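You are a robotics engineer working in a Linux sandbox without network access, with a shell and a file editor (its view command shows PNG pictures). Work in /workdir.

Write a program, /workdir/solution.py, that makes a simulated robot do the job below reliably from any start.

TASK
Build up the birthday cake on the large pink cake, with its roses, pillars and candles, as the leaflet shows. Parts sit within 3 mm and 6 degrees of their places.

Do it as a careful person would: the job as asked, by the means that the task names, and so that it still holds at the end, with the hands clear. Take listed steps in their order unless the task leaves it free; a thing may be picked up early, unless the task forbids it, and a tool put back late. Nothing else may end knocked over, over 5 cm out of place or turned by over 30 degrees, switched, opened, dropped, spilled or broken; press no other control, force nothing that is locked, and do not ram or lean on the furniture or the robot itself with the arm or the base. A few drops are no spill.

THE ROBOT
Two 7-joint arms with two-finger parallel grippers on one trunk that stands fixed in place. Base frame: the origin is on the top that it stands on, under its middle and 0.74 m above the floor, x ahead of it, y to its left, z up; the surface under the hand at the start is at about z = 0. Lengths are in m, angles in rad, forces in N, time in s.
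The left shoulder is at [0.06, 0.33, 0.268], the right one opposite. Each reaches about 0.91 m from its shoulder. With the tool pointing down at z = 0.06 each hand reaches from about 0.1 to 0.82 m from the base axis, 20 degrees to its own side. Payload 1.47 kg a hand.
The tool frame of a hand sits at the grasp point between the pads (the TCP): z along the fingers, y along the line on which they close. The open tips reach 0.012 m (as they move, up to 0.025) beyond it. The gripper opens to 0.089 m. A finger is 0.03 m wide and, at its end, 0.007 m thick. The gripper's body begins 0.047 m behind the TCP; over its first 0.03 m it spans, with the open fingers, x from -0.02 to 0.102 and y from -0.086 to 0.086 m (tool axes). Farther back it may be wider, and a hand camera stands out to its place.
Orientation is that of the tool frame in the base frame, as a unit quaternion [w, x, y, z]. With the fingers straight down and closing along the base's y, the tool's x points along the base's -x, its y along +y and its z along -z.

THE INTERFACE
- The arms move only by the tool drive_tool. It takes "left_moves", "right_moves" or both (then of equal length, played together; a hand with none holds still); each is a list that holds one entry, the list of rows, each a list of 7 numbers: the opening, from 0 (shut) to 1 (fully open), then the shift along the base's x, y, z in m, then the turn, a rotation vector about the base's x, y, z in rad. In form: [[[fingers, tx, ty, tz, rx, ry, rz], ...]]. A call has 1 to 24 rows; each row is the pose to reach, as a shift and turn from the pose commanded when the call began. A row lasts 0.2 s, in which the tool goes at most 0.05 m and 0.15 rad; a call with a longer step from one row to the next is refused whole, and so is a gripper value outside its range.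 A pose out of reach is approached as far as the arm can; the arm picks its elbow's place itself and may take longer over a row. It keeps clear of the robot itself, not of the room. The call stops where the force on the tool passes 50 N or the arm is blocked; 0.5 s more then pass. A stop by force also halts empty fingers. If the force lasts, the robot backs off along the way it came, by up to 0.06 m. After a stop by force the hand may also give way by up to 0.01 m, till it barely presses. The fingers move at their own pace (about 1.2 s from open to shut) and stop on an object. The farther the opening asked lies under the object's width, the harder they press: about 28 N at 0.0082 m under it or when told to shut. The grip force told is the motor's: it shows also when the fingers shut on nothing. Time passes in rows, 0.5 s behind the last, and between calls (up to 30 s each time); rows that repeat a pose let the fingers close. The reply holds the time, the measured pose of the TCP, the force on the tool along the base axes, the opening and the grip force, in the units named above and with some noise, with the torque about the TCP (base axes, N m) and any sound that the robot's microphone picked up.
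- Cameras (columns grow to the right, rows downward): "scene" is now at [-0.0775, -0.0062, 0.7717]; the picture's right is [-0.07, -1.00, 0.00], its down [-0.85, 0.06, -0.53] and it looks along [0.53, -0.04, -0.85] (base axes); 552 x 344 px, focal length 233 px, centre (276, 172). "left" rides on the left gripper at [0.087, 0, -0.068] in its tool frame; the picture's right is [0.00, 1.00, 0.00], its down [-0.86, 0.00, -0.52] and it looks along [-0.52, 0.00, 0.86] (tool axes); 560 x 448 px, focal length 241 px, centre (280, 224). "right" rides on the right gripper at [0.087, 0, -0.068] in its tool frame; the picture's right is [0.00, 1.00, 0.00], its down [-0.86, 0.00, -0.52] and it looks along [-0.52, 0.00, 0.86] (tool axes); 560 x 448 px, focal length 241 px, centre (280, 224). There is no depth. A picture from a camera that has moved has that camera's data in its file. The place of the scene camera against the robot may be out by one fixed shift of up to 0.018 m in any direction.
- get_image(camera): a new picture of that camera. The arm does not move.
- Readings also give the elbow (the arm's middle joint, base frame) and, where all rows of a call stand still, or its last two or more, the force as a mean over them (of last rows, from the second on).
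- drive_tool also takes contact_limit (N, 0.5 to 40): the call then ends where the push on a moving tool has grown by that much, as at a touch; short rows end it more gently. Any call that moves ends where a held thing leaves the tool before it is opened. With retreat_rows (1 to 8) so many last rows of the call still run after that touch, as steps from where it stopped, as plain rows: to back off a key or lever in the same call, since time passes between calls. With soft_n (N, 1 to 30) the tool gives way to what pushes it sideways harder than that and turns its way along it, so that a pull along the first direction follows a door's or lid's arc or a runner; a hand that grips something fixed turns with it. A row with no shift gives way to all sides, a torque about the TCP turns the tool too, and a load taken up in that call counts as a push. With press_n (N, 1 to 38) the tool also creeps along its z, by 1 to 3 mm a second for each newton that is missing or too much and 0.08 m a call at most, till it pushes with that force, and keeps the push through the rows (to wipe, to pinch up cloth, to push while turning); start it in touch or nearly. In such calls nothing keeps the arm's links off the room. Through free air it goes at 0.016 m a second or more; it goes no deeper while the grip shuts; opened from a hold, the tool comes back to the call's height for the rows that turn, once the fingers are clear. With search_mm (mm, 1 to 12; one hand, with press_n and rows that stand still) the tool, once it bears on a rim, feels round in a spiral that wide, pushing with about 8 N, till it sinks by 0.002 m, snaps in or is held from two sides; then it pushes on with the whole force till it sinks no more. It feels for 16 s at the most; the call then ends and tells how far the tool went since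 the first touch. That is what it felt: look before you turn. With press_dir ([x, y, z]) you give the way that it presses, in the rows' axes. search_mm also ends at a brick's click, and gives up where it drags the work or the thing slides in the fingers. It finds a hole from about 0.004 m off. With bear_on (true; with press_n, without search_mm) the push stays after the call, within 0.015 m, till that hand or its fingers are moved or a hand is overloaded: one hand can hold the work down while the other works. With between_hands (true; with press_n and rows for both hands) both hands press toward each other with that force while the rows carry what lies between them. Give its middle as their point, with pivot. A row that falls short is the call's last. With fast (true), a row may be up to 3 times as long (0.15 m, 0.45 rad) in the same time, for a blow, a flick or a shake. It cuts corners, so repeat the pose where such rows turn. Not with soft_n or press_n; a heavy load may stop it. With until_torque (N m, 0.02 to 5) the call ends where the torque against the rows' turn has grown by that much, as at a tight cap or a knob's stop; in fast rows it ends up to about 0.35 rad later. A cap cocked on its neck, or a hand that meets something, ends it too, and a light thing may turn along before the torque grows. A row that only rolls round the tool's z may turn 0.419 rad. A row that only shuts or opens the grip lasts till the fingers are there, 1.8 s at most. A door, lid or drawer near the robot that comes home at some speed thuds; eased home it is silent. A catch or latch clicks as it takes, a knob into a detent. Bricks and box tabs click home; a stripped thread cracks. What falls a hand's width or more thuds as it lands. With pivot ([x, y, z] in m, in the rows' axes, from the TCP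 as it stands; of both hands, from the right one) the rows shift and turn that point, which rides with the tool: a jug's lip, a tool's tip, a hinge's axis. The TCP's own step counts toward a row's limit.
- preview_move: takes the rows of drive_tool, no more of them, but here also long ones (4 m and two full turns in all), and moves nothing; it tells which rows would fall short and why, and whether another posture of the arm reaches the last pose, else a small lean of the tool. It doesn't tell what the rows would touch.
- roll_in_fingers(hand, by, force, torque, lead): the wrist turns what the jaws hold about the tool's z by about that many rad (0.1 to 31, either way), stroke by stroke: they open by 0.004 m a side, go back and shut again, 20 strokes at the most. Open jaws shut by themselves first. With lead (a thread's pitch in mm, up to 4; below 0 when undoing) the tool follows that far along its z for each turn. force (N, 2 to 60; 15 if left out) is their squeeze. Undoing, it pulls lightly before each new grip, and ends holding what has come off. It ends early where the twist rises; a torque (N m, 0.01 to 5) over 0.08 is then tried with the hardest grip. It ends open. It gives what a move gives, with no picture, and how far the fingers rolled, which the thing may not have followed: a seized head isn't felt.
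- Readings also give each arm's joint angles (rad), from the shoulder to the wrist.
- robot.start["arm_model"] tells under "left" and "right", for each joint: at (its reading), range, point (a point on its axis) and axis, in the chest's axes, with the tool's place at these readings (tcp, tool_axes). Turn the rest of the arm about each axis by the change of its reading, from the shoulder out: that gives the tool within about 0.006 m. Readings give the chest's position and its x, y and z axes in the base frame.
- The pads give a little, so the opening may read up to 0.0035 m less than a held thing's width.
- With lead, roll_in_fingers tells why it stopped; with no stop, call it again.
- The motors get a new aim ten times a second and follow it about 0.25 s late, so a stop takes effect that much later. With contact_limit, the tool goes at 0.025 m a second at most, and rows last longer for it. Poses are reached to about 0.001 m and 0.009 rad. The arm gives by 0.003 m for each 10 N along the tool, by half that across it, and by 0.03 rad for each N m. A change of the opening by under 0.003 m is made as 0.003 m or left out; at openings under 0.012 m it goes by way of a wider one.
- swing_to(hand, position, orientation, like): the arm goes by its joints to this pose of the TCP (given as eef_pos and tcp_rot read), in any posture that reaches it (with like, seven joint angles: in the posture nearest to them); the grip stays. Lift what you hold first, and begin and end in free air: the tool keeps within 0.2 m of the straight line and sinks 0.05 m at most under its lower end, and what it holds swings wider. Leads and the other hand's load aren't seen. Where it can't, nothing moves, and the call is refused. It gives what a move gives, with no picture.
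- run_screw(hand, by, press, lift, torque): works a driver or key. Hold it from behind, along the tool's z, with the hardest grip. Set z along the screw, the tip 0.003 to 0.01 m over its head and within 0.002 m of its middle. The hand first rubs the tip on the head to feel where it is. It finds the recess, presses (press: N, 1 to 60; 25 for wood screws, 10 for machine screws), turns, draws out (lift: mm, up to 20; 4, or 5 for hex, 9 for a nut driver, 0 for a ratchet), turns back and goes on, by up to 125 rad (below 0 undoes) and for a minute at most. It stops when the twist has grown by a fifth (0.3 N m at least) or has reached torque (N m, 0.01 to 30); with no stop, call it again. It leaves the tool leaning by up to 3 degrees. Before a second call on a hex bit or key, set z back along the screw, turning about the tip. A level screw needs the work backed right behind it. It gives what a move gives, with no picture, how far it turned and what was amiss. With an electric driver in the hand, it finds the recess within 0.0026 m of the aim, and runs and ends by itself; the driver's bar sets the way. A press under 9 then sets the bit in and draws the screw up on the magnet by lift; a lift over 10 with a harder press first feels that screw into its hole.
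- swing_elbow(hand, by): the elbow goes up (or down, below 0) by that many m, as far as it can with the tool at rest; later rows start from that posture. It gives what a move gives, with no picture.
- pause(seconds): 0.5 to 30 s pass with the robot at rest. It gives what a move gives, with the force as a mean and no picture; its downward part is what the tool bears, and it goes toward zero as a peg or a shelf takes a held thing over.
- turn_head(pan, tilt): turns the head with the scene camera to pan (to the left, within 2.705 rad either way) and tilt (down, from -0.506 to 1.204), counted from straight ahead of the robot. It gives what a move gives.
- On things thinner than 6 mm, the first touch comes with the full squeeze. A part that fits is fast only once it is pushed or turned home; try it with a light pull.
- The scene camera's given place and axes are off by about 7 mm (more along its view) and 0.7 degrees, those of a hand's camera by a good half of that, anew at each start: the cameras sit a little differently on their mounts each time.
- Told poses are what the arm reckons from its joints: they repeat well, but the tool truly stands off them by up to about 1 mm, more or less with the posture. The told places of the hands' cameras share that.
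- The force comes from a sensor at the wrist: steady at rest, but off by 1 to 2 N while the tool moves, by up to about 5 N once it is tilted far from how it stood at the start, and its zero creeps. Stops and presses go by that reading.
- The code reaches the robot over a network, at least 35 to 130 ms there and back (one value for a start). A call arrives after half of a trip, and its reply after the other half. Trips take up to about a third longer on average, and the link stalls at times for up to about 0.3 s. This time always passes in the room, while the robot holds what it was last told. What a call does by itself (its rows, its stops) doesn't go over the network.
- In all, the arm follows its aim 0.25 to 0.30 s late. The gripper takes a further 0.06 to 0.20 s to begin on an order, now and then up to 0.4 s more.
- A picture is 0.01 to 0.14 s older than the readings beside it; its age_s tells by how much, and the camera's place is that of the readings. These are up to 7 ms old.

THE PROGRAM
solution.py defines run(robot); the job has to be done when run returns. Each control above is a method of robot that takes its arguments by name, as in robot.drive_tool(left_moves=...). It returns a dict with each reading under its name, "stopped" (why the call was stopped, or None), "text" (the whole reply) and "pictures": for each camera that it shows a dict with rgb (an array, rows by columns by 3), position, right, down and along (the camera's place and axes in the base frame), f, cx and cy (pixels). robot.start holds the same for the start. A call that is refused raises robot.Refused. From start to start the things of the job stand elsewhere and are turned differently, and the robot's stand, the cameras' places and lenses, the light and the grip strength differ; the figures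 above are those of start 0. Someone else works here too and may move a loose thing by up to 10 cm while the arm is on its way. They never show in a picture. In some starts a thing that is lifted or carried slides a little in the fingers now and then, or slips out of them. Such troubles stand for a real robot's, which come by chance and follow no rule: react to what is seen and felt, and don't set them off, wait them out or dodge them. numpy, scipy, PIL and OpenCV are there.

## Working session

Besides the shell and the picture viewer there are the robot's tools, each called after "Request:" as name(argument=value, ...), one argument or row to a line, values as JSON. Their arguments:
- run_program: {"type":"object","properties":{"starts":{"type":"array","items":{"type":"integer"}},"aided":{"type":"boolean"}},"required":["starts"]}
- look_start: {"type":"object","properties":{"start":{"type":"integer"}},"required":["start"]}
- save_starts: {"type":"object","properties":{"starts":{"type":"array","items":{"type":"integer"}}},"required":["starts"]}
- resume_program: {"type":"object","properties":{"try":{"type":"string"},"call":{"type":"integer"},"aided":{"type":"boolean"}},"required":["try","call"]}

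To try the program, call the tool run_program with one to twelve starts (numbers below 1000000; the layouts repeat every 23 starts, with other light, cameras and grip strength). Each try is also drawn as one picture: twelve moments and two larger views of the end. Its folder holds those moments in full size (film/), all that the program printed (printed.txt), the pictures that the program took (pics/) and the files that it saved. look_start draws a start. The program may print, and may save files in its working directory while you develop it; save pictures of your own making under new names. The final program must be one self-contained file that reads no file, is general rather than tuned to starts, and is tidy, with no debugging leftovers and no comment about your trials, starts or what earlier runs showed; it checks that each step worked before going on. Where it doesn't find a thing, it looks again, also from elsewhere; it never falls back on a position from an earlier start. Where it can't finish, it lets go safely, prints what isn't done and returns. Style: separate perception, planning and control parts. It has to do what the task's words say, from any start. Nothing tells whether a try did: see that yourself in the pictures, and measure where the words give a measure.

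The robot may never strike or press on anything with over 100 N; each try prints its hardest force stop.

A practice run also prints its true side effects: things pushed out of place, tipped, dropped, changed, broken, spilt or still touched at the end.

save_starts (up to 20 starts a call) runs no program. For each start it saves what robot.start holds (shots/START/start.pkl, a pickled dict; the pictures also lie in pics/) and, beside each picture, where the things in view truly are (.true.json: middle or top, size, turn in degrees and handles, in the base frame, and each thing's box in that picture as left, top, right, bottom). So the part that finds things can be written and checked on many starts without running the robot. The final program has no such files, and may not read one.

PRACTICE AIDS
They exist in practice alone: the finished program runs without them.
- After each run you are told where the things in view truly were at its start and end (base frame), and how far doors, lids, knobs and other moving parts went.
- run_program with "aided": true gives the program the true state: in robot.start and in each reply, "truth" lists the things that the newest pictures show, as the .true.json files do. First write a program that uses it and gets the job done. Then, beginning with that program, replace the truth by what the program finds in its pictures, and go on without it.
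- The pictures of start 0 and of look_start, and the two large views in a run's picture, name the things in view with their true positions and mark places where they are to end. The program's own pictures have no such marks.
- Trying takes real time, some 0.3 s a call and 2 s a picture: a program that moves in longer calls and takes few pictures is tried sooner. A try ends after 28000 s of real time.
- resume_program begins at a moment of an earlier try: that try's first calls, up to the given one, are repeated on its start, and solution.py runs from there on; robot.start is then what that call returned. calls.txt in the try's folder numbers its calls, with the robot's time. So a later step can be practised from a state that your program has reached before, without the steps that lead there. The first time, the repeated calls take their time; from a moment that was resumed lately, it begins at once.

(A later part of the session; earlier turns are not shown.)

```bash
cd /workdir; cat src/c_world.py src/d_view.py
```

```text
# ======================================================================================
# Models: the things of the job
# ======================================================================================

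class Shape:
    """A body of revolution. Its frame lies in the middle of its top, with z down its axis.

    The profile lists (depth, radius, colour of the surface that follows), and the holes in
    its top are (x, y, radius), all in millimetres. A part is pinched at one of the depths in
    `grips`, and its lowest end goes into its seat by the length `entry`; `feet` may stand out below the body.
    """

    def __init__(self, name, profile, holes=(), grips=(), entry=0, feet=0):
        self.name, self.grips, self.entry, self.feet = name, np.array(grips) * MM, entry * MM, feet * MM
        self.depths, self.radii = np.array([row[:2] for row in profile], float).T * MM
        self.colours = [row[2] for row in profile]
        self.length, self.radius = self.depths[-1], self.radii.max()
        levels = np.linspace(0, self.length, 100)
        self.middle = np.average(levels, weights=self.radius_at(levels) ** 2)
        holes = np.array(holes, float).reshape(-1, 3) * MM
        self.holes, self.bores = holes * [1, 1, 0], holes[:, 2]

    def radius_at(self, depths):
        return np.interp(depths, self.depths, self.radii, 0, 0)

    def reversed(self, pose):
        """The pose turned end for end."""
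        return pose @ frame(about(0, np.pi), UP * 2 * self.middle)

    def balls(self, pose):
        """Balls (x, y, z, radius) that roughly fill the body at a pose."""
        found = []
        for start, end, radius, _ in self.sections():
            size = min(radius, 9 * MM)
            across = np.linspace(size - radius, radius - size, int(np.ceil(radius / size * 1.5 - 0.5)))
            centres = grid(across, across, np.linspace(start, end, 2 + int((end - start) / size)))
            centres = centres[norm(centres[:, :2]) < radius - size / 2]
            found.append(np.c_[transform(pose, centres), np.full(len(centres), size)])
        return np.vstack(found)

    def sections(self):
        """Cylinders (from, to, radius, colour) that cover the body."""
        found = []
        for i in np.flatnonzero(np.diff(self.depths) > 0):
            start, end, radius = self.depths[i], self.depths[i + 1], self.radii[i:i + 2].max()
            if found and abs(found[-1][2] - radius) < 1.3 * MM:
                start, radius = found[-1][0], max(radius, found.pop()[2])
            found.append((start, end, radius, self.colours[i]))
        return found


def rose(colour):
    head = [(0, 2.5), (1, 5), (3.2, 7.7), (6.6, 11), (14, 11), (17, 8.2)]
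    stem = [(17, 2.9), (34, 2.9), (37, 1.7)]
    return Shape(colour + ' rose', [(*row, colour) for row in head] + [(*row, 'white') for row in stem],
                 grips=[10, 29], entry=20)


def plain(colour, *profile):
    return [(*row, colour) for row in profile]


def ring_of_holes(count, radius, first, bore):
    return [(*(radius * direction(np.radians(first + 360 * i / count)))[:2], bore) for i in range(count)]


ROSES = {colour: rose(colour) for colour in ('red', 'yellow')}
PILLAR = Shape('pillar', plain('white', (0, 11.3), (5, 11.3), (12, 8.6), (45, 8.6), (46, 11.3), (50, 11.3),
                               (50, 4.8), (66, 4.8), (72, 1.8)), grips=[3, 22, 33, 48, 61], entry=22)
HOLDER = Shape('holder', plain('gold', (0, 8.3), (14.5, 7.7), (15, 3), (31, 3), (33, 2)), grips=[7, 26], entry=18)
CANDLE = Shape('candle', plain('blue', (0, 2.5), (4, 4.5), (55, 4.5), (57, 3.5)), grips=[14, 24], entry=12)
PLATE = Shape('plate', plain('white', (0, 3), (3, 6), (25, 6), (25, 55.5), (30, 55.5)), grips=[9, 14], entry=9, feet=9)
FOOT = Shape('foot', plain('white', (0, 5), (5, 4.6), (9, 2.5)))
BIG_CAKE = Shape('large cake', plain('pink', (0, 97), (73, 97)) + plain('gold', (73, 115), (77, 115)),
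                 ring_of_holes(6, 75, 0, 3.7) + ring_of_holes(4, 40, 45, 5.6))
SMALL_CAKE = Shape('small cake', plain('white', (0, 53), (51, 53)) + plain('gold', (51, 72), (55, 72)),
                   ring_of_holes(4, 30, 45, 3.7), entry=25)

# The grey board, seen from below. Its racks are (x of each hole, y, height above the table, bore).
MAT_HALF = np.array([0.42, 0.15, 0.005])
MAT_TOP = 2 * MAT_HALF[2]
RACKS = [(range(-375, -264, 55), 110, 32, 3.7), (range(-375, -264, 55), 50, 32, 3.7),
         (range(-365, -199, 55), -110, 34, 5.6), (range(170, 306, 45), 55, 30, 3.7),
         (range(215, 366, 50), 115, 26, 5.0)]
BOARD = Shape('board', plain('grey', (0, 1), (32, 1)), [(x, y, bore) for xs, y, _, bore in RACKS[:4] for x in xs])
STAND_PLACE, STAND_RADIUS, STAND_TOP = np.array([0.29, -0.06, 0]), 36 * MM, 38 * MM

# The leaflet: a sheet on a stand. It leans back by the first angle, or by the second if it lies on its back.
SHEET_HALF = np.array([0, 0.21, 0.1485])
SHEET_LEANS = np.radians([26.8, 50.7])

FEET = BIG_CAKE.holes[6:] + UP * PLATE.length
PLATFORMS = ('board', BIG_CAKE.name, PLATE.name, SMALL_CAKE.name)


def upright(origin, yaw=0.0):
    """The pose of a shape that stands with its top at the origin."""
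    return frame(about(2, yaw) @ about(0, np.pi), origin)


class Obstacle:
    """Anything that the arms keep clear of."""

    def __init__(self, name, solids, colour=None):
        self.name, self.colour = name, colour
        self.fill(solids)

    def solids_of(self, *colours):
        return self.solids if self.colour in colours else []

    def fill(self, solids):
        self.solids = solids
        self.centre = np.mean([solid.centre for solid in solids], 0)
        self.reach = max(norm(solid.centre - self.centre) + solid.reach for solid in solids)
        self.summit = max(99 - solid.distance(solid.centre * [1, 1, 0] + 99 * UP) for solid in solids)

    def distance(self, points):
        return np.min([solid.distance(points) for solid in self.solids], 0)


class Thing(Obstacle):
    """A thing of the job, with its shape and its pose."""

    def __init__(self, shape, pose):
        self.name, self.shape = shape.name, shape
        self.place(pose)

    def place(self, pose):
        self.pose, self.top, self.axis = pose, pose[:3, 3], pose[:3, 2]
        self.middle = self.point(self.shape.middle)
        self.fill([Cylinder(self.point(a), self.axis, b - a, r) for a, b, r, _ in self.shape.sections()])

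    def point(self, depth):
        return self.top + self.axis * depth

    def solids_of(self, *colours):
        return [solid for solid, section in zip(self.solids, self.shape.sections()) if section[3] in colours]

    def holes(self):
        return transform(self.pose, self.shape.holes)


class Seat:
    """The place of a part: its top lies `height` above the top of the host, over one of its holes or its middle."""

    def __init__(self, shape, host, hole, height):
        self.shape, self.host, self.hole, self.part = shape, host, hole, None
        self.place = frame(origin=(0 if hole is None else host.shape.holes[hole]) - UP * height * MM)

    @property
    def pose(self):
        return self.host.pose @ self.place

    @property
    def mouth(self):
        """Where the part's lowest end goes in."""
        return self.pose[:3, 3] - UP * (self.shape.length + self.shape.feet - self.shape.entry)


def seats_of(cake, small):
    """The seats of all parts, in the leaflet's steps."""
    return [[Seat(ROSES[('red', 'yellow')[hole % 2]], cake, hole, 17) for hole in range(6)],
            [Seat(PILLAR, cake, hole, 50) for hole in range(6, 10)],
            [Seat(PLATE, cake, None, 80)],
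            [Seat(SMALL_CAKE, cake, None, 110)],
            [Seat(HOLDER, small, hole, 15) for hole in range(4)],
            [Seat(CANDLE, small, hole, 60) for hole in range(4)]]


def board_at(pose):
    """The board with its racks and the small cake's stand."""
    table = BOARD.length
    blocks = [((0, 0, table - MAT_HALF[2]), MAT_HALF)]
    for xs, y, height, _ in RACKS:
        blocks.append((np.array([np.mean(xs), y, table / MM - height / 2]) * MM,
                       np.array([np.ptp(xs) / 2 + 18, 14.5, height / 2]) * MM))
    foot = transform(pose, STAND_PLACE[None])[0] * [1, 1, 0]
    solids = [Box(pose @ frame(origin=centre), half) for centre, half in blocks]
    return Obstacle('board', solids + [Cylinder(foot, UP, STAND_TOP, STAND_RADIUS)])


def leaflet_at(sheet):
    """The leaflet with the stand behind it; the sheet's pose lies in its middle, with x the way it faces."""
    ridge = transform(sheet, SHEET_HALF[None] * [0, 0, 1])[0]
    back = -unit(sheet[:3, 0] * [1, 1, 0])
    heel = ridge * [1, 1, 0] + back * 0.06
    rear = frame(axes_along(ridge - heel, back), (ridge + heel) / 2)
    return Obstacle('leaflet', [Box(sheet @ frame(origin=(-3 * MM, 0, 0)), SHEET_HALF + 4 * MM),
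                                Box(rear @ frame(origin=(-0.03, 0, -0.02)), (0.03, 0.17, ridge[2] / 2 - 0.02)),
                                Box(frame(axes_along(UP, back), heel - back * 0.09), (0.095, 0.21, 6 * MM))], 'white')


def level_under(points, platforms):
    """The height of the highest platform over or under each point; the table is at 0."""
    level = np.zeros(points.shape[:-1])
    for solid in platforms:
        within = solid.distance(points * [1, 1, 0] + solid.centre * UP) < 0
        level = np.maximum(level, within * (solid.centre[2] + np.ravel(solid.half)[-1]))
    return level


# Where the leaflet may stand, till it has been found: out on the table, or in front of the robot.
UNSEEN = [Obstacle('far', [Box(frame(origin=(0.73, 0, 0)), (0.5, 1.2, 0.27))]),
          Obstacle('near', [Box(frame(origin=(0.25, -0.04, 0)), (0.12, 0.21, 0.27))])]


class World:
    """What is known to stand on the table."""

    ROOM = 30 * MM

    def __init__(self):
        self.items = []
        self.reset()

    def reset(self):
        self.items[:] = [Obstacle('head post', HEAD_POST), *UNSEEN]

    def add(self, item):
        self.items.append(item)
        return item

    def without(self, item):
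        other = copy.copy(self)
        other.items = [kept for kept in self.items if kept is not item]
        return other

    def things(self):
        return [item for item in self.items if isinstance(item, Thing)]

    def solids(self, ignore=()):
        return [solid for item in self.items if item not in ignore for solid in item.solids]

    def platforms(self, spot, radius):
        """The level-topped solids near a spot on which a part could rest; the mat comes first."""
        large = [solid for item in self.items if item.name in PLATFORMS for solid in item.solids]
        return large[:1] + [solid for solid in large[1:] if solid.distance(spot) < radius]

    def mat(self):
        return next(item for item in self.items if item.name == 'board').solids[0]

    def room(self, points, ignore):
        """How far each point is from all that stands on the table or the mat."""
        mat = self.mat()
        return np.min([solid.distance(points) for solid in self.solids(ignore) if solid is not mat], 0)

    def clearance(self, centres, radii, ignore=()):
        """The least gap, up to ROOM, between each set of balls (n, m, 3) and the world."""
        points, radii = centres.reshape(-1, 3), np.broadcast_to(radii, centres.shape[:2]).ravel()
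        gaps = np.minimum(points[:, 2] - np.minimum(radii, 0.06), self.ROOM)
        bottoms = points[:, 2] - radii - self.ROOM
        for item in self.items:
            if item in ignore:
                continue
            low = np.flatnonzero(bottoms < item.summit)
            near = low[norm(points[low] - item.centre) < item.reach + self.ROOM + radii[low]]
            if len(near):
                gaps[near] = np.minimum(gaps[near], item.distance(points[near]) - radii[near])
        return gaps.reshape(centres.shape[:2]).min(1)


# ======================================================================================
# Perception: pictures
# ======================================================================================

def ramp(values, start, end):
    """0 at `start`, 1 at `end`, and linear between them."""
    return np.clip((values - start) / (end - start), 0, 1)


def sample(image, pixels, outside=0.0):
    """The image, read between its pixels at the given (column, row) places."""
    flat = np.asarray(pixels, np.float32).reshape(-1, 2)
    count, width = len(flat), 1024
    flat = np.pad(flat, ((0, -count % width), (0, 0))).reshape(-1, width, 2)
    values = cv2.remap(image, flat, None, cv2.INTER_LINEAR, borderValue=(outside,) * 4)
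    return values.reshape((-1,) + image.shape[2:])[:count].reshape(pixels.shape[:-1] + image.shape[2:])


def tints_of(rgb):
    """An image of log brightness, and of red and blue against green as log ratios."""
    logs = np.log(cv2.GaussianBlur(rgb.astype(np.float32), (0, 0), 0.6) + 4)
    return np.dstack([logs[..., 1], logs[..., 0] - logs[..., 1], logs[..., 2] - logs[..., 1]])


class View:
    """One picture with the pose of its camera: x to the right, y down and z along the view."""

    def __init__(self, picture, hand=None):
        self.hand, self.rgb, self.robot = hand, np.asarray(picture['rgb']), []
        self.tints, self.focal = tints_of(self.rgb), float(picture['f'])
        self.middle = np.array([picture['cx'], picture['cy']]) - 0.5
        self.size = np.array(self.rgb.shape[1::-1])
        axes = np.array([picture[key] for key in ('right', 'down', 'along')], float).T
        self.pose = frame(rotation(rotation_vector(axes)), picture['position'])

    @property
    def eye(self):
        return self.pose[:3, 3]

    def project(self, points):
        """Pixels (column, row) of points; those behind the camera fall far outside."""
        local = (points - self.eye) @ self.pose[:3, :3]
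        ahead = local[..., 2:]
        return np.where(ahead > 0.01, self.middle + self.focal * local[..., :2] / np.maximum(ahead, 0.01), -1e4)

    def rays(self, pixels):
        flat = (pixels - self.middle) / self.focal
        return unit(np.concatenate([flat, np.ones_like(flat[..., :1])], -1) @ self.pose[:3, :3].T)

    def shows(self, pixels, margin=0):
        return ((pixels >= margin) & (pixels <= self.size - 1 - margin)).all(-1)

    def depth_of(self, solids):
        """How far each pixel sees before it meets one of the solids, erring on the near side."""
        columns, rows = (np.arange(0.5, size, 2) for size in self.size)
        rays = self.rays(np.stack(np.meshgrid(columns, rows), -1))
        depth = np.full(rays.shape[:2], 9.0, np.float32)
        for solid in solids:
            local = (solid.centre - self.eye) @ self.pose[:3, :3]
            if local[2] + solid.reach < 0.02:
                continue
            ahead = np.maximum(local[2] + np.array([-1, 1]) * solid.reach, 0.01)[:, None, None]
            corners = self.middle + self.focal * (local[:2] + np.array([[-1], [1]]) * solid.reach) / ahead
            low, high = (np.clip(end / 2, 0, 1e4).astype(int) for end in (corners.min((0, 1)), corners.max((0, 1)) + 3))
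            window = np.s_[low[1]:high[1], low[0]:high[0]]
            depth[window] = np.minimum(depth[window], solid.hit(self.eye, rays[window]))
        return cv2.resize(cv2.erode(depth, np.ones((3, 3))), tuple(self.size), interpolation=cv2.INTER_NEAREST)

    def past(self, solids=(), slack=0.0):
        """The same view, knowing that the robot and these solids hide what lies over `slack` behind them."""
        other = copy.copy(self)
        other.screen = self.depth_of([*self.robot, *solids]) + slack
        return other

    def moved(self, shift):
        other = copy.copy(self)
        other.pose = shifted(self.pose, shift)
        return other

    def blind_to(self, solids):
        """The same view, with nothing seen in front of these solids either."""
        other = copy.copy(self)
        other.screen = np.where(self.depth_of(solids) < np.minimum(self.screen + 0.03, 5), 0, self.screen) if solids else self.screen
        return other

    def sees(self, points, slack=3 * MM):
        """Whether points lie in the picture with nothing known before them."""
        pixels = self.project(points)
        column, row = np.moveaxis(np.clip(np.round(pixels), 0, self.size - 1).astype(int), -1, 0)
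        return self.shows(pixels, 2) & (self.screen[row, column] > norm(points - self.eye) - slack)


def likeness(colour, tints):
    """How much tints (..., 3) look like a named colour, from 0 to 1."""
    light, red, blue = np.moveaxis(tints, -1, 0)
    return {
        'red': lambda: ramp(red, 0.55, 0.9) * ramp(blue, -0.7, -0.3),
        'yellow': lambda: ramp(blue, -0.65, -1.05) * ramp(red, 0.6, 0.42),
        'gold': lambda: ramp(red + blue, -0.25, -0.42) * ramp(blue, -0.3, -0.5),
        'shiny': lambda: np.maximum(likeness('gold', tints), ramp(light, 5.4, 5.5)),
        'blue': lambda: ramp(blue - red, 0.12, 0.3),
        'white': lambda: ramp(blue, -0.33, -0.22) * ramp(red + blue, 0.1, 0) * ramp(light + 2 * (red - blue), 4.8, 5.3),
        'pink': lambda: ramp(red, 0.04, 0.1) * ramp(blue, -0.13, -0.05) * ramp(light, 4.4, 4.8),
        'grey': lambda: ramp(red - blue, 0.16, 0.06) * ramp(red, 0.09, 0.04) * ramp(np.abs(light - 4.3), 1.2, 0.8),
        'ivory': lambda: (ramp(light + 6 * (red - blue), 4.6, 5.2) * ramp(red - blue + 0.15 * light, 1.28, 1.15)
                          * ramp(light, 3.6, 4.1) * ramp(red + blue, 0.25, 0.12)),
        'pale': lambda: ramp(light, 3.7, 4.1) * ramp(red, 0.75, 0.5) * ramp(blue, -0.6, -0.35) * ramp(blue - red, 0.12, 0.04),
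        'wood': lambda: ramp(red - blue, 0.3, 0.45) * ramp(red, 0.06, 0.14) * ramp(blue, -0.15, -0.25),
    }[colour]()


def contrast(tints, others, half=0.35):
    """How clearly two colours differ, from 0 to 1; a difference of `half` gives 0.5."""
    difference = norm((tints - others) * np.array([1, 2, 2], np.float32))
    return difference / (difference + half)


def pooled(views, images, points, doubt=0.3):
    """The mean of the images at the points, over the views that see them; unseen points get 0."""
    total, count = 0, doubt
    for view, image in zip(views, images):
        seen = view.sees(points)
        total, count = total + seen * sample(image, view.project(points)), count + seen
    return total / count


def search(score, start, spread, random, rounds=12, count=80):
    """Climbs to a peak of a score that takes many rows of values at once; returns the values and their score."""
    middle, scatter, weights = np.array(start, float), np.diag(spread), np.log(count // 5 + 0.5) - np.log1p(range(count // 5))
    weights /= weights.sum()
    for _ in range(rounds):
        steps = random.normal(size=(count // 2, len(middle))) @ scatter.T
        steps = np.vstack([steps, -steps])
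        best = steps[np.argsort(-score(middle + steps))[:len(weights)]]
        middle = middle + weights @ best
        scatter = np.linalg.cholesky(0.25 * scatter @ scatter.T + 0.75 * (best.T * weights) @ best + 1e-18 * np.eye(len(middle)))
    return middle, score(middle[None])[0]
```

```bash
cd /workdir; cat src/u_job.py; cat src/f_cakes.py
```

```text
# ======================================================================================
# Control: the job
# ======================================================================================

FAIR_COST, DETOUR_COST, PATIENCE = 8.0, 4.5, 12
TOUCH, PUSH, PULL = 3.0, 6.5, 14.0
PLAY = 0.7 * MM


class Builder:
    """Brings the parts into their seats, one after the other."""

    def __init__(self, robot):
        self.world = World()
        self.planner = Planner(robot.start, self.world)
        self.handling = Handling(self.planner)
        self.arms = Arms(robot, self.planner)
        self.scout = Scout(self.arms)
        self.close_views, self.detours = {}, collections.Counter()
        self.held, self.fumbles = None, 0

    def build(self):
        """Takes the leaflet's steps in order. The roses, which stay within reach, are checked again at the end."""
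        for attempts_left in (2, 1, 0):
            try:
                self.scout.survey()
                break
            except Setback:
                if not attempts_left:
                    raise
                self.arms.park()
        for seats in self.scout.seats + self.scout.seats[:1]:
            self.complete(seats)
            if len(seats) > 1:
                with contextlib.suppress(NoWay):
                    self.scout.review(seats)
                self.complete(seats)

    def finish(self):
        """Puts down whatever is still in a hand, and takes the hands away from the work."""
        for _ in range(3):
            with contextlib.suppress(Setback):
                if self.held:
                    self.lay_down([])
        with contextlib.suppress(Setback):
            self.arms.park()

    def undone(self):
        """The names of the parts that are not in their places."""
        if not self.scout.seats:
            return ['all parts']
        return [seat.shape.name for seats in self.scout.seats for seat in seats if not seat.part]

    def complete(self, seats):
        """Works till the seats of one step are filled, and sorts out what goes wrong on the way."""
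        trouble, in_vain = None, 0
        while free := [seat for seat in seats if not seat.part]:
            if in_vain > PATIENCE:
                raise trouble or Setback(f'a {free[0].shape.name} would not go into its place')
            self.handling.whim = 0.1 * max(in_vain - 1, 0)
            try:
                if trouble:
                    self.recover(trouble)
                trouble = None
                self.advance(free)
            except Setback as setback:
                trouble = setback
            in_vain = 0 if any(seat.part for seat in free) else in_vain + 1

    def recover(self, trouble):
        """Finds out again what the trouble has put in doubt."""
        self.close_views.clear()
        if self.held:
            self.fumbles += 1
            self.feel()
        if isinstance(trouble, NoWay):
            self.arms.park()
        elif isinstance(trouble, Lost) and trouble.shape in PARTS:
            self.scout.search(trouble.shape, trouble.spot)
        elif isinstance(trouble, Lost):
            self.scout.search_cake(trouble.shape)

    def advance(self, seats):
        """Takes one step toward filling the seats: seats a part, or brings it to where it is easier to take."""
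        if self.held:
            hand, thing, hold = self.held
            put = self.insertion(seats, thing, hand, hold[None], np.zeros(1)) if self.fumbles < 3 else None
        elif seats[0].shape is SMALL_CAKE:
            return self.mount(seats[0])
        else:
            thing, pick, put = self.choose(seats)
            if seat := self.seat_under(thing, seats):
                return self.confirm(thing, seat)
            if pick is None:
                return self.shove(thing)
            self.take(thing, pick)
        if put is None:
            return self.lay_down(seats)
        return self.insert(min(seats, key=lambda seat: norm((put.tool @ put.hold - seat.pose)[:3, 3])), put)

    def mount(self, seat):
        """Sets the small cake on the spike, once there is room for the hands on both sides of it."""
        scout, small = self.scout, self.scout.small
        if scout.lacking(HOLDER):
            scout.search(HOLDER, small.top)
        scout.check_spike(seat)
        scout.locate(small, 20 * MM)
        plan = plan_cradle(self.handling, small, seat)
        if plan is None:
            return self.clear_stand(seat)
        if not Bearer(self.arms, small, plan).mount():
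            raise Setback('the small cake did not get onto the spike')
        scout.locate(small, 8 * MM, 12 * MM)
        if norm(small.top - seat.pose[:3, 3]) > 4 * MM:
            raise Setback('the small cake does not sit on the plate')
        seat.part = small
        return None

    def clear_stand(self, seat):
        """Takes away a loose part that keeps the hands from the small cake."""
        small = self.scout.small
        near = sorted(self.scout.loose(HOLDER) + self.scout.loose(CANDLE), key=lambda thing: small.distance(thing.middle))
        thing = next((thing for i, thing in enumerate(near) if plan_cradle(self.handling, small, seat, near[:i + 1])), None)
        if thing is None:
            raise Setback('no way to take the small cake')
        self.close_views[thing] = self.scout.inspect(thing)
        detour = self.handling.paired(thing, functools.partial(self.laying, thing), False)
        if detour is None:
            return self.shove(thing)
        self.take(thing, detour[0])
        return self.lay_down([])

    @staticmethod
    def seat_under(thing, seats):
        """The seat in which a part stands already, or None."""
        for seat in seats:
            miss = thing.top - seat.pose[:3, 3]
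            if seat.shape is thing.shape and thing.axis[2] < -0.99 and norm(miss[:2]) < 3 * MM and miss[2] < seat.shape.entry - 4 * MM:
                return seat
        return None

    def choose(self, seats):
        """The part to take next, and its pick and insertion if it has any. Awkward parts go first, while there is most room."""
        shapes = dict.fromkeys(seat.shape for seat in seats)
        plans, parts = [], [thing for shape in shapes for thing in self.scout.loose(shape)]
        for thing in sorted(parts, key=lambda thing: -thing.axis[2]):
            if thing not in self.close_views:
                self.close_views[thing] = self.scout.inspect(thing)
            if self.seat_under(thing, seats):
                return thing, None, None
            direct = self.handling.paired(thing, functools.partial(self.insertion, seats, thing), True)
            if direct:
                plans.append((direct[1].cost, thing, *direct))
            toll = DETOUR_COST * (1 + self.detours[thing])
            if not direct or direct[1].cost > toll + 1:
                detour = self.handling.paired(thing, functools.partial(self.laying, thing), False)
                if detour:
                    plans.append((detour[1].cost + toll, thing, detour[0], None))
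            if any(plan[0] < FAIR_COST for plan in plans):
                break
        if plans:
            return min(plans, key=lambda plan: plan[0])[1:]
        if len(parts) < len(seats):
            raise Lost(next(seat.shape for seat in seats if self.scout.lacking(seat.shape)), seats[0].mouth)
        return min(parts, key=lambda thing: self.detours[thing]), None, None

    def insertion(self, seats, thing, hand, holds, costs):
        return self.handling.insertion(hand, thing, holds, costs, [seat for seat in seats if seat.shape is thing.shape])

    def layings(self, thing, hand, holds, costs, count):
        return self.handling.layings(hand, thing, holds, costs, self.handling.free_spots(hand, self.scout.board, thing), count)

    def laying(self, thing, hand, holds, costs):
        return next(iter(self.layings(thing, hand, holds, costs, 1)), None)

    def serves(self, put, thing, seats):
        """Whether a part that this move has laid down can then be taken straight to a seat."""
        pose = put.tool @ put.hold
        floor = level_under(pose[:3, 3], [self.world.mat()])
        lying = Thing(thing.shape, frame(axes_along(pose[:3, 2] * [1, 1, 0], UP), pose[:3, 3] * [1, 1, 0] + UP * (floor + thing.shape.radius)))
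        self.world.add(lying)
        plan = self.handling.paired(lying, functools.partial(self.insertion, seats, lying), True)
        self.world.items.remove(lying)
        return plan is not None and plan[1].cost < FAIR_COST

    def shove(self, thing):
        """Gets a part out of a corner: pushes it from behind if there is room for that, else drags it by its top."""
        self.detours[thing] += 1
        plans = {on_top: move for on_top in (False, True) if (move := self.handling.shoving(thing, on_top))}
        if not plans:
            raise Setback(f'no way to take a {thing.name}')
        on_top, move = min(plans.items(), key=lambda plan: plan[1].cost)
        arms, hand, shift = self.arms, move.hand, (move.tool @ move.hold - thing.pose)[:3, 3]
        self.handling.shunned.append(move.tool)
        del self.close_views[thing]
        arms.grip(hand, move.opening)
        arms.go(hand, shifted(move.tool, UP * LIFT), move.joints)
        arms.slide(hand, shifted(move.tool, UP * (8 if on_top else 22) * MM), 12 * MM, 1)
        touched = arms.slide(hand, shifted(move.tool, -UP * 5 * MM * on_top), 1.5 * MM, 1, contact_limit=TOUCH)
        start = arms.pose(hand)
        if on_top:
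            arms.slide(hand, shifted(start, shift), 4 * MM, 1, press_n=5, press_dir=[0, 0, -1], contact_limit=PULL)
        elif not touched:
            arms.slide(hand, shifted(move.tool, shift), 4 * MM, 1, contact_limit=PUSH)
        thing.place(shifted(thing.pose, (arms.pose(hand) - start)[:3, 3] * [1, 1, 0]))
        arms.slide(hand, shifted(arms.pose(hand), UP * LIFT), 10 * MM)

    def take(self, thing, pick):
        """Closes in on the part, looks once more, pinches it and lifts it."""
        arms, hand, views, before = self.arms, pick.hand, self.close_views.pop(thing), thing.pose
        arms.grip(hand, pick.opening)
        arms.go(hand, drawn_back(pick.tool, STAND_OFF), pick.joints)
        self.scout.check(thing, views + [arms.picture(hand)])
        tool = self.handling.eased(hand, thing.pose @ inverse(before) @ pick.tool, pick)
        arms.slide(hand, drawn_back(tool, 22 * MM), rests=1)
        arms.slide(hand, tool, 4 * MM, 2, contact_limit=TOUCH + 1)
        barred = norm(arms.pose(hand)[:3, 3] - tool[:3, 3]) > 4 * MM
        if barred or arms.grip(hand, 0.0) < 2.5 * MM:
            self.handling.shunned.append(tool)
            arms.grip(hand, pick.opening)
            arms.slide(hand, drawn_back(tool, STAND_OFF))
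            raise Setback(f'the fingers {"did not get to" if barred else "missed"} a {thing.name}')
        self.world.items.remove(thing)
        self.note_hold(hand, thing, pinched(inverse(arms.pose(hand)) @ thing.pose, thing.shape))
        arms.slide(hand, shifted(arms.pose(hand), UP * 15 * MM), 5 * MM, contact_limit=PULL)
        arms.slide(hand, shifted(tool, UP * LIFT), 15 * MM)
        self.feel()

    def note_hold(self, hand, thing, hold):
        self.held = (hand, thing, hold)
        self.arms.load[hand] = thing.shape.balls(hold)

    def forget_hold(self):
        self.arms.load[self.held[0]], self.held, self.fumbles = np.zeros((0, 4)), None, 0

    def feel(self):
        """Makes sure that the part is still between the fingers."""
        hand, thing, _ = self.held
        self.arms.rest()
        if self.arms.opening(hand) < 2.5 * MM:
            self.forget_hold()
            raise Lost(thing.shape, self.arms.pose(hand)[:3, 3])

    def let_go(self, opening, rise):
        hand, thing, hold = self.held
        tool = self.arms.pose(hand)
        self.arms.grip(hand, opening)
        self.forget_hold()
        self.world.add(thing).place(tool @ hold)
        self.arms.slide(hand, shifted(self.arms.pose(hand), UP * 15 * MM), 5 * MM)
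        self.arms.slide(hand, shifted(tool, UP * rise))

    def lay_down(self, seats):
        """Lays the held part on a free spot, if possible so that it is easy to take to one of the seats."""
        hand, thing, hold = self.held
        puts = self.layings(thing, hand, hold[None], np.zeros(1), 10)
        if not puts:
            raise Setback(f'no place to lay down a {thing.name}')
        meant = thing.shape is not PLATE and any(seat.shape is thing.shape for seat in seats)
        put = next((put for put in puts if meant and self.serves(put, thing, seats)), puts[0])
        self.arms.go(hand, shifted(put.tool, UP * LIFT), put.joints)
        self.feel()
        self.arms.slide(hand, shifted(put.tool, UP * 15 * MM))
        self.arms.slide(hand, shifted(put.tool, -UP * MM), 2 * MM, 1, contact_limit=TOUCH)
        self.let_go(put.opening, LIFT)
        self.detours[thing] += 1

    def measure_hold(self, seat, put, trust, sides):
        """Looks at the held part over its seat and corrects the hold; returns the part's pose."""
        arms, (hand, thing, hold) = self.arms, self.held
        thing.place(arms.pose(hand) @ hold)
        views = self.scout.register(self.scout.watch(hand, thing, seat, put.joints, sides), seat, thing.solids)
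        pose = fit_held(thing.shape, [view.past(self.world.solids()) for view in views], thing.pose,
                        arms.pose(hand), self.planner.random, trust)
        self.note_hold(hand, thing, inverse(arms.pose(hand)) @ pose)
        return pose

    def align(self, seat, put, trust, sides):
        """Hovers over the seat till it is known how the part lies in the hand; returns the move that fits that, or None."""
        arms, (hand, thing, _), entry = self.arms, self.held, seat.shape.entry
        for _ in range(4):
            hover = shifted(put.tool, UP * (entry + HOVER - (put.tool @ put.hold - seat.pose)[2, 3]))
            if norm((arms.pose(hand) - hover)[:3, 3]) > 0.03 or np.abs(arms.joints(hand) - put.joints[1]).max() > 0.45:
                arms.go(hand, shifted(put.tool, UP * (entry + LIFT)), put.joints)
            arms.slide(hand, hover, 12 * MM, 1)
            self.feel()
            pose = self.measure_hold(seat, put, trust, sides)
            put = self.handling.insertion(hand, thing, self.held[2][None], np.zeros(1), [seat], pose)
            if put is None or (steps_between(arms.pose(hand), put.tool, 1, 0.09) == 1 and norm((pose - seat.pose)[:2, 3]) < 5 * MM):
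                break
        return put

    def feel_in(self, seat, put, count, span):
        """Lowers the held part into the seat's mouth, trying beside the aim if it bears on the rim; tells whether it went in.

        Once its tapered tip is past the rim, it gets a firmer push.
        """
        arms, hand, entry = self.arms, put.hand, seat.shape.entry
        mouth = shifted(put.tool, UP * (entry - (put.tool @ put.hold - seat.pose)[2, 3]))
        for probe in probes(seat, put.tool, count, span):
            arms.slide(hand, shifted(probe @ mouth, UP * 4 * MM), 6 * MM, 2)
            arms.slide(hand, shifted(probe @ mouth, UP * 3 * MM), 1 * MM, 2)
            idle = arms.force(hand)[2]
            for limit in (TOUCH, PUSH - 1.5):
                stopped = arms.slide(hand, shifted(probe @ mouth, -UP * min(0.6 * entry, 8 * MM)), 0.8 * MM, 2, contact_limit=limit)
                if not stopped and arms.force(hand)[2] - idle < limit / 2:
                    return True
                if (mouth - arms.pose(hand))[2, 3] < 3.5 * MM:
                    break
            arms.slide(hand, shifted(arms.pose(hand), UP * 8 * MM), 4 * MM)
        return False

    def use_play(self, hand, seat):
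        """Shifts a part within the play of its hole, to make up for the small cake standing a little off its place."""
        for base in self.scout.placed():
            if base.part is seat.host:
                miss = min((transform(base.pose, base.shape.holes) - seat.mouth) * [1, 1, 0], key=norm)
                self.arms.slide(hand, shifted(self.arms.pose(hand), miss * PLAY / max(norm(miss), 2.5 * PLAY)))

    def insert(self, seat, put):
        """Brings the held part over its seat, feels it in and pushes it home."""
        (hand, thing, hold), planned = self.held, put.tool
        if thing.shape is PLATE:
            self.note_hold(hand, thing, self.scout.find_feet(hand, hold))
            put = self.insertion([seat], thing, hand, self.held[2][None], np.zeros(1))
        for trust, sides, count, span in ((0.11, 1, 2, 2 * MM), (0.02, 2, 6, 2 * MM), (0.02, 2, 8, 3.5 * MM)):
            put = put and self.align(seat, put, trust, sides)
            if put and self.feel_in(seat, put, count, span):
                self.use_play(hand, seat)
                self.arms.press(hand, put.tool[2, 3], PUSH)
                self.let_go(put.opening, seat.shape.entry + LIFT)
                return self.confirm(thing, seat)
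        self.handling.shunned.append(planned)
        self.arms.slide(hand, shifted(self.arms.pose(hand), UP * LIFT))
        return self.lay_down([seat])

    def confirm(self, thing, seat):
        """Checks that the part stands in its seat, and pushes it down while it stands proud."""
        self.close_views.pop(thing, None)
        for _ in range(3):
            height = self.scout.gauge(thing, seat)
            if height < 1.8 * MM:
                seat.part = thing
                return thing.place(seat.pose)
            thing.place(shifted(seat.pose, UP * height))
            tamp = self.seat_under(thing, [seat]) and self.handling.tamping(thing, seat)
            if not tamp:
                break
            self.arms.grip(tamp.hand, 0.0)
            self.arms.go(tamp.hand, shifted(tamp.tool, UP * LIFT), tamp.joints)
            self.arms.slide(tamp.hand, shifted(tamp.tool, UP * (height + 3 * MM)), 12 * MM, 1)
            self.arms.press(tamp.hand, tamp.tool[2, 3], PUSH)
            self.arms.slide(tamp.hand, shifted(tamp.tool, UP * LIFT))
        raise Setback(f'a {thing.name} does not go home')


# ======================================================================================
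# Perception: the cakes, their holes, and where the cameras sit on the hands
# ======================================================================================

def circle(count):
    return direction(np.linspace(0, 2 * np.pi, count, endpoint=False))


def find_pink_disc(views, area):
    """The middle of the large cake's top to within a centimetre, or None; `area` is the mat's pose."""
    step = 5 * MM
    along, across = np.arange(-0.55, 0.55, step), np.arange(-0.3, 0.3, step)
    cells = transform(area, grid(along, across, [BIG_CAKE.length])).reshape(len(along), -1, 3)
    pink = pooled(views, [likeness('pink', view.tints) for view in views], cells)
    disc = cv2.getStructuringElement(cv2.MORPH_ELLIPSE, (int(2 * BIG_CAKE.radii[0] / step),) * 2)
    score = cv2.filter2D(pink, -1, disc / disc.sum(), borderType=cv2.BORDER_CONSTANT)
    return cells.reshape(-1, 3)[score.argmax()] if score.max() > 0.3 else None


def dark_spots(view, pose, half):
    """A map, a millimetre to the cell, of small dark spots in the plane of a cake's top."""
    across = np.arange(-half, half + 1) * MM
    cells = transform(pose, grid(across, across, [0])).reshape(len(across), -1, 3)
    green = sample(view.rgb[..., 1].astype(np.float32), view.project(cells))
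    spot = cv2.GaussianBlur(green, (0, 0), 1.8)
    around = cv2.morphologyEx(spot, cv2.MORPH_CLOSE, cv2.getStructuringElement(cv2.MORPH_ELLIPSE, (17, 17)))
    seen = cv2.erode(view.sees(cells).astype(np.uint8), np.ones((7, 7)))
    return cv2.GaussianBlur(np.minimum(1 - spot / (around + 1), 0.5) * seen, (0, 0), 1.2)


def match_holes(views, shape, pose, span, turns):
    """The pose within `span` and the turns at which the shape's holes best lie on dark spots, and the fit."""
    reach, radius = int(span / MM), int(norm(shape.holes).max() / MM) + 3
    half, size = reach + radius, 2 * reach + 1
    spots = np.mean([dark_spots(view, pose, half) for view in views], 0)
    best = (-1.0, pose)
    for turn in turns:
        corners = np.round(shape.holes[:, :2] @ about(2, turn)[:2, :2].T / MM).astype(int) + radius
        score = np.mean([spots[i:i + size, j:j + size] for i, j in corners], 0)
        if score.max() > best[0]:
            shift = (np.array(np.unravel_index(score.argmax(), score.shape)) - reach) * MM
            best = (score.max(), pose @ frame(about(2, turn), (*shift, 0)))
    return best[1], best[0]


def spot_holes(view, shape, pose, span=2.5 * MM):
    """Where each hole's rim truly shows near its expected place (n, 3), and whether it shows clearly."""
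    shifts = grid(*[np.linspace(-span, span, 21)] * 2, [0])
    rim = circle(24)
    green = view.rgb[..., 1].astype(np.float32)
    places, clear = [], []
    for hole, bore in zip(shape.holes, shape.bores):
        width = max(0.6 * MM, 0.7 * norm(view.eye - pose[:3, 3]) / view.focal)
        rings = transform(pose, hole + shifts[:, None] + np.array([bore - width, bore + width])[:, None, None, None] * rim)
        inner, outer = sample(green, view.project(rings))
        score = np.sqrt(np.clip(1 - inner / (outer + 1), 0, 0.6)).mean(1)
        weight = np.maximum(score - 0.85 * score.max(), 0) + 1e-9
        shift = weight @ shifts / weight.sum()
        places.append(transform(pose, (hole + shift)[None])[0])
        seen = view.sees(rings[1, score.argmax()]).mean()
        clear.append(score.max() > 0.38 and seen > 0.85 and np.abs(shift).max() < 0.85 * span)
    return np.array(places), np.array(clear)


def first_hole_is_red(views, pose):
    """Whether the red rings lie round the large cake's even holes, and the yellow ones round the odd."""
    rings = transform(pose, BIG_CAKE.holes[:6, None] + 7.3 * MM * circle(20))
    blue = pooled(views, [view.tints[..., 2] for view in views], rings).mean(1)
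    return blue[::2].sum() > blue[1::2].sum()


def nudge(values):
    """A small motion from a shift and a rotation vector."""
    return frame(rotation(values[3:]), values[:3])


def calibrate(views, top):
    """Finds the large cake's pose and both cameras' mounts together, from the holes seen in the views.

    Returns the pose, the mounts and the share of the sightings that agree with them.
    """
    start, fit = max((match_holes([view], BIG_CAKE, upright(top), 25 * MM, np.radians(np.arange(0, 180, 1.5)))
                      for view in views), key=lambda found: found[1])
    sightings = []
    for view in views:
        pose, fit = match_holes([view], BIG_CAKE, start, 25 * MM, np.radians(np.arange(-3, 3.1, 0.75)))
        places, clear = spot_holes(view, BIG_CAKE, pose)
        if clear.sum() >= 5:
            sightings.append((view, BIG_CAKE.holes[clear], view.rays(view.project(places[clear])) @ view.pose[:3, :3]))

    def unpack(values):
        mounts = {hand: MOUNT @ nudge(values[6 * i:6 * i + 6]) for i, hand in enumerate(HANDS)}
        return start @ frame(about(2, values[15]), values[12:15]), mounts

    def errors(values):
        pose, mounts = unpack(values)
        found = [values[:12] / np.tile([3 * MM] * 3 + [0.012] * 3, 2), values[14:15] / (0.3 * MM)]
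        for view, holes, rays in sightings:
            local = transform(inverse(view.tool @ mounts[view.hand]) @ pose, holes)
            found.append((local - rays * norm(local)[:, None]).ravel() / (0.7 * MM))
        return np.concatenate(found)

    fitted = optimize.least_squares(errors, np.zeros(16), loss='soft_l1', x_scale=1e-3)
    agreeing = norm(fitted.fun[13:].reshape(-1, 3)) < 2.5
    counts = [sum(view.hand == hand for view, _, _ in sightings) for hand in HANDS]
    return *unpack(fitted.x), agreeing.mean() if min(counts) >= 3 else 0.0
```

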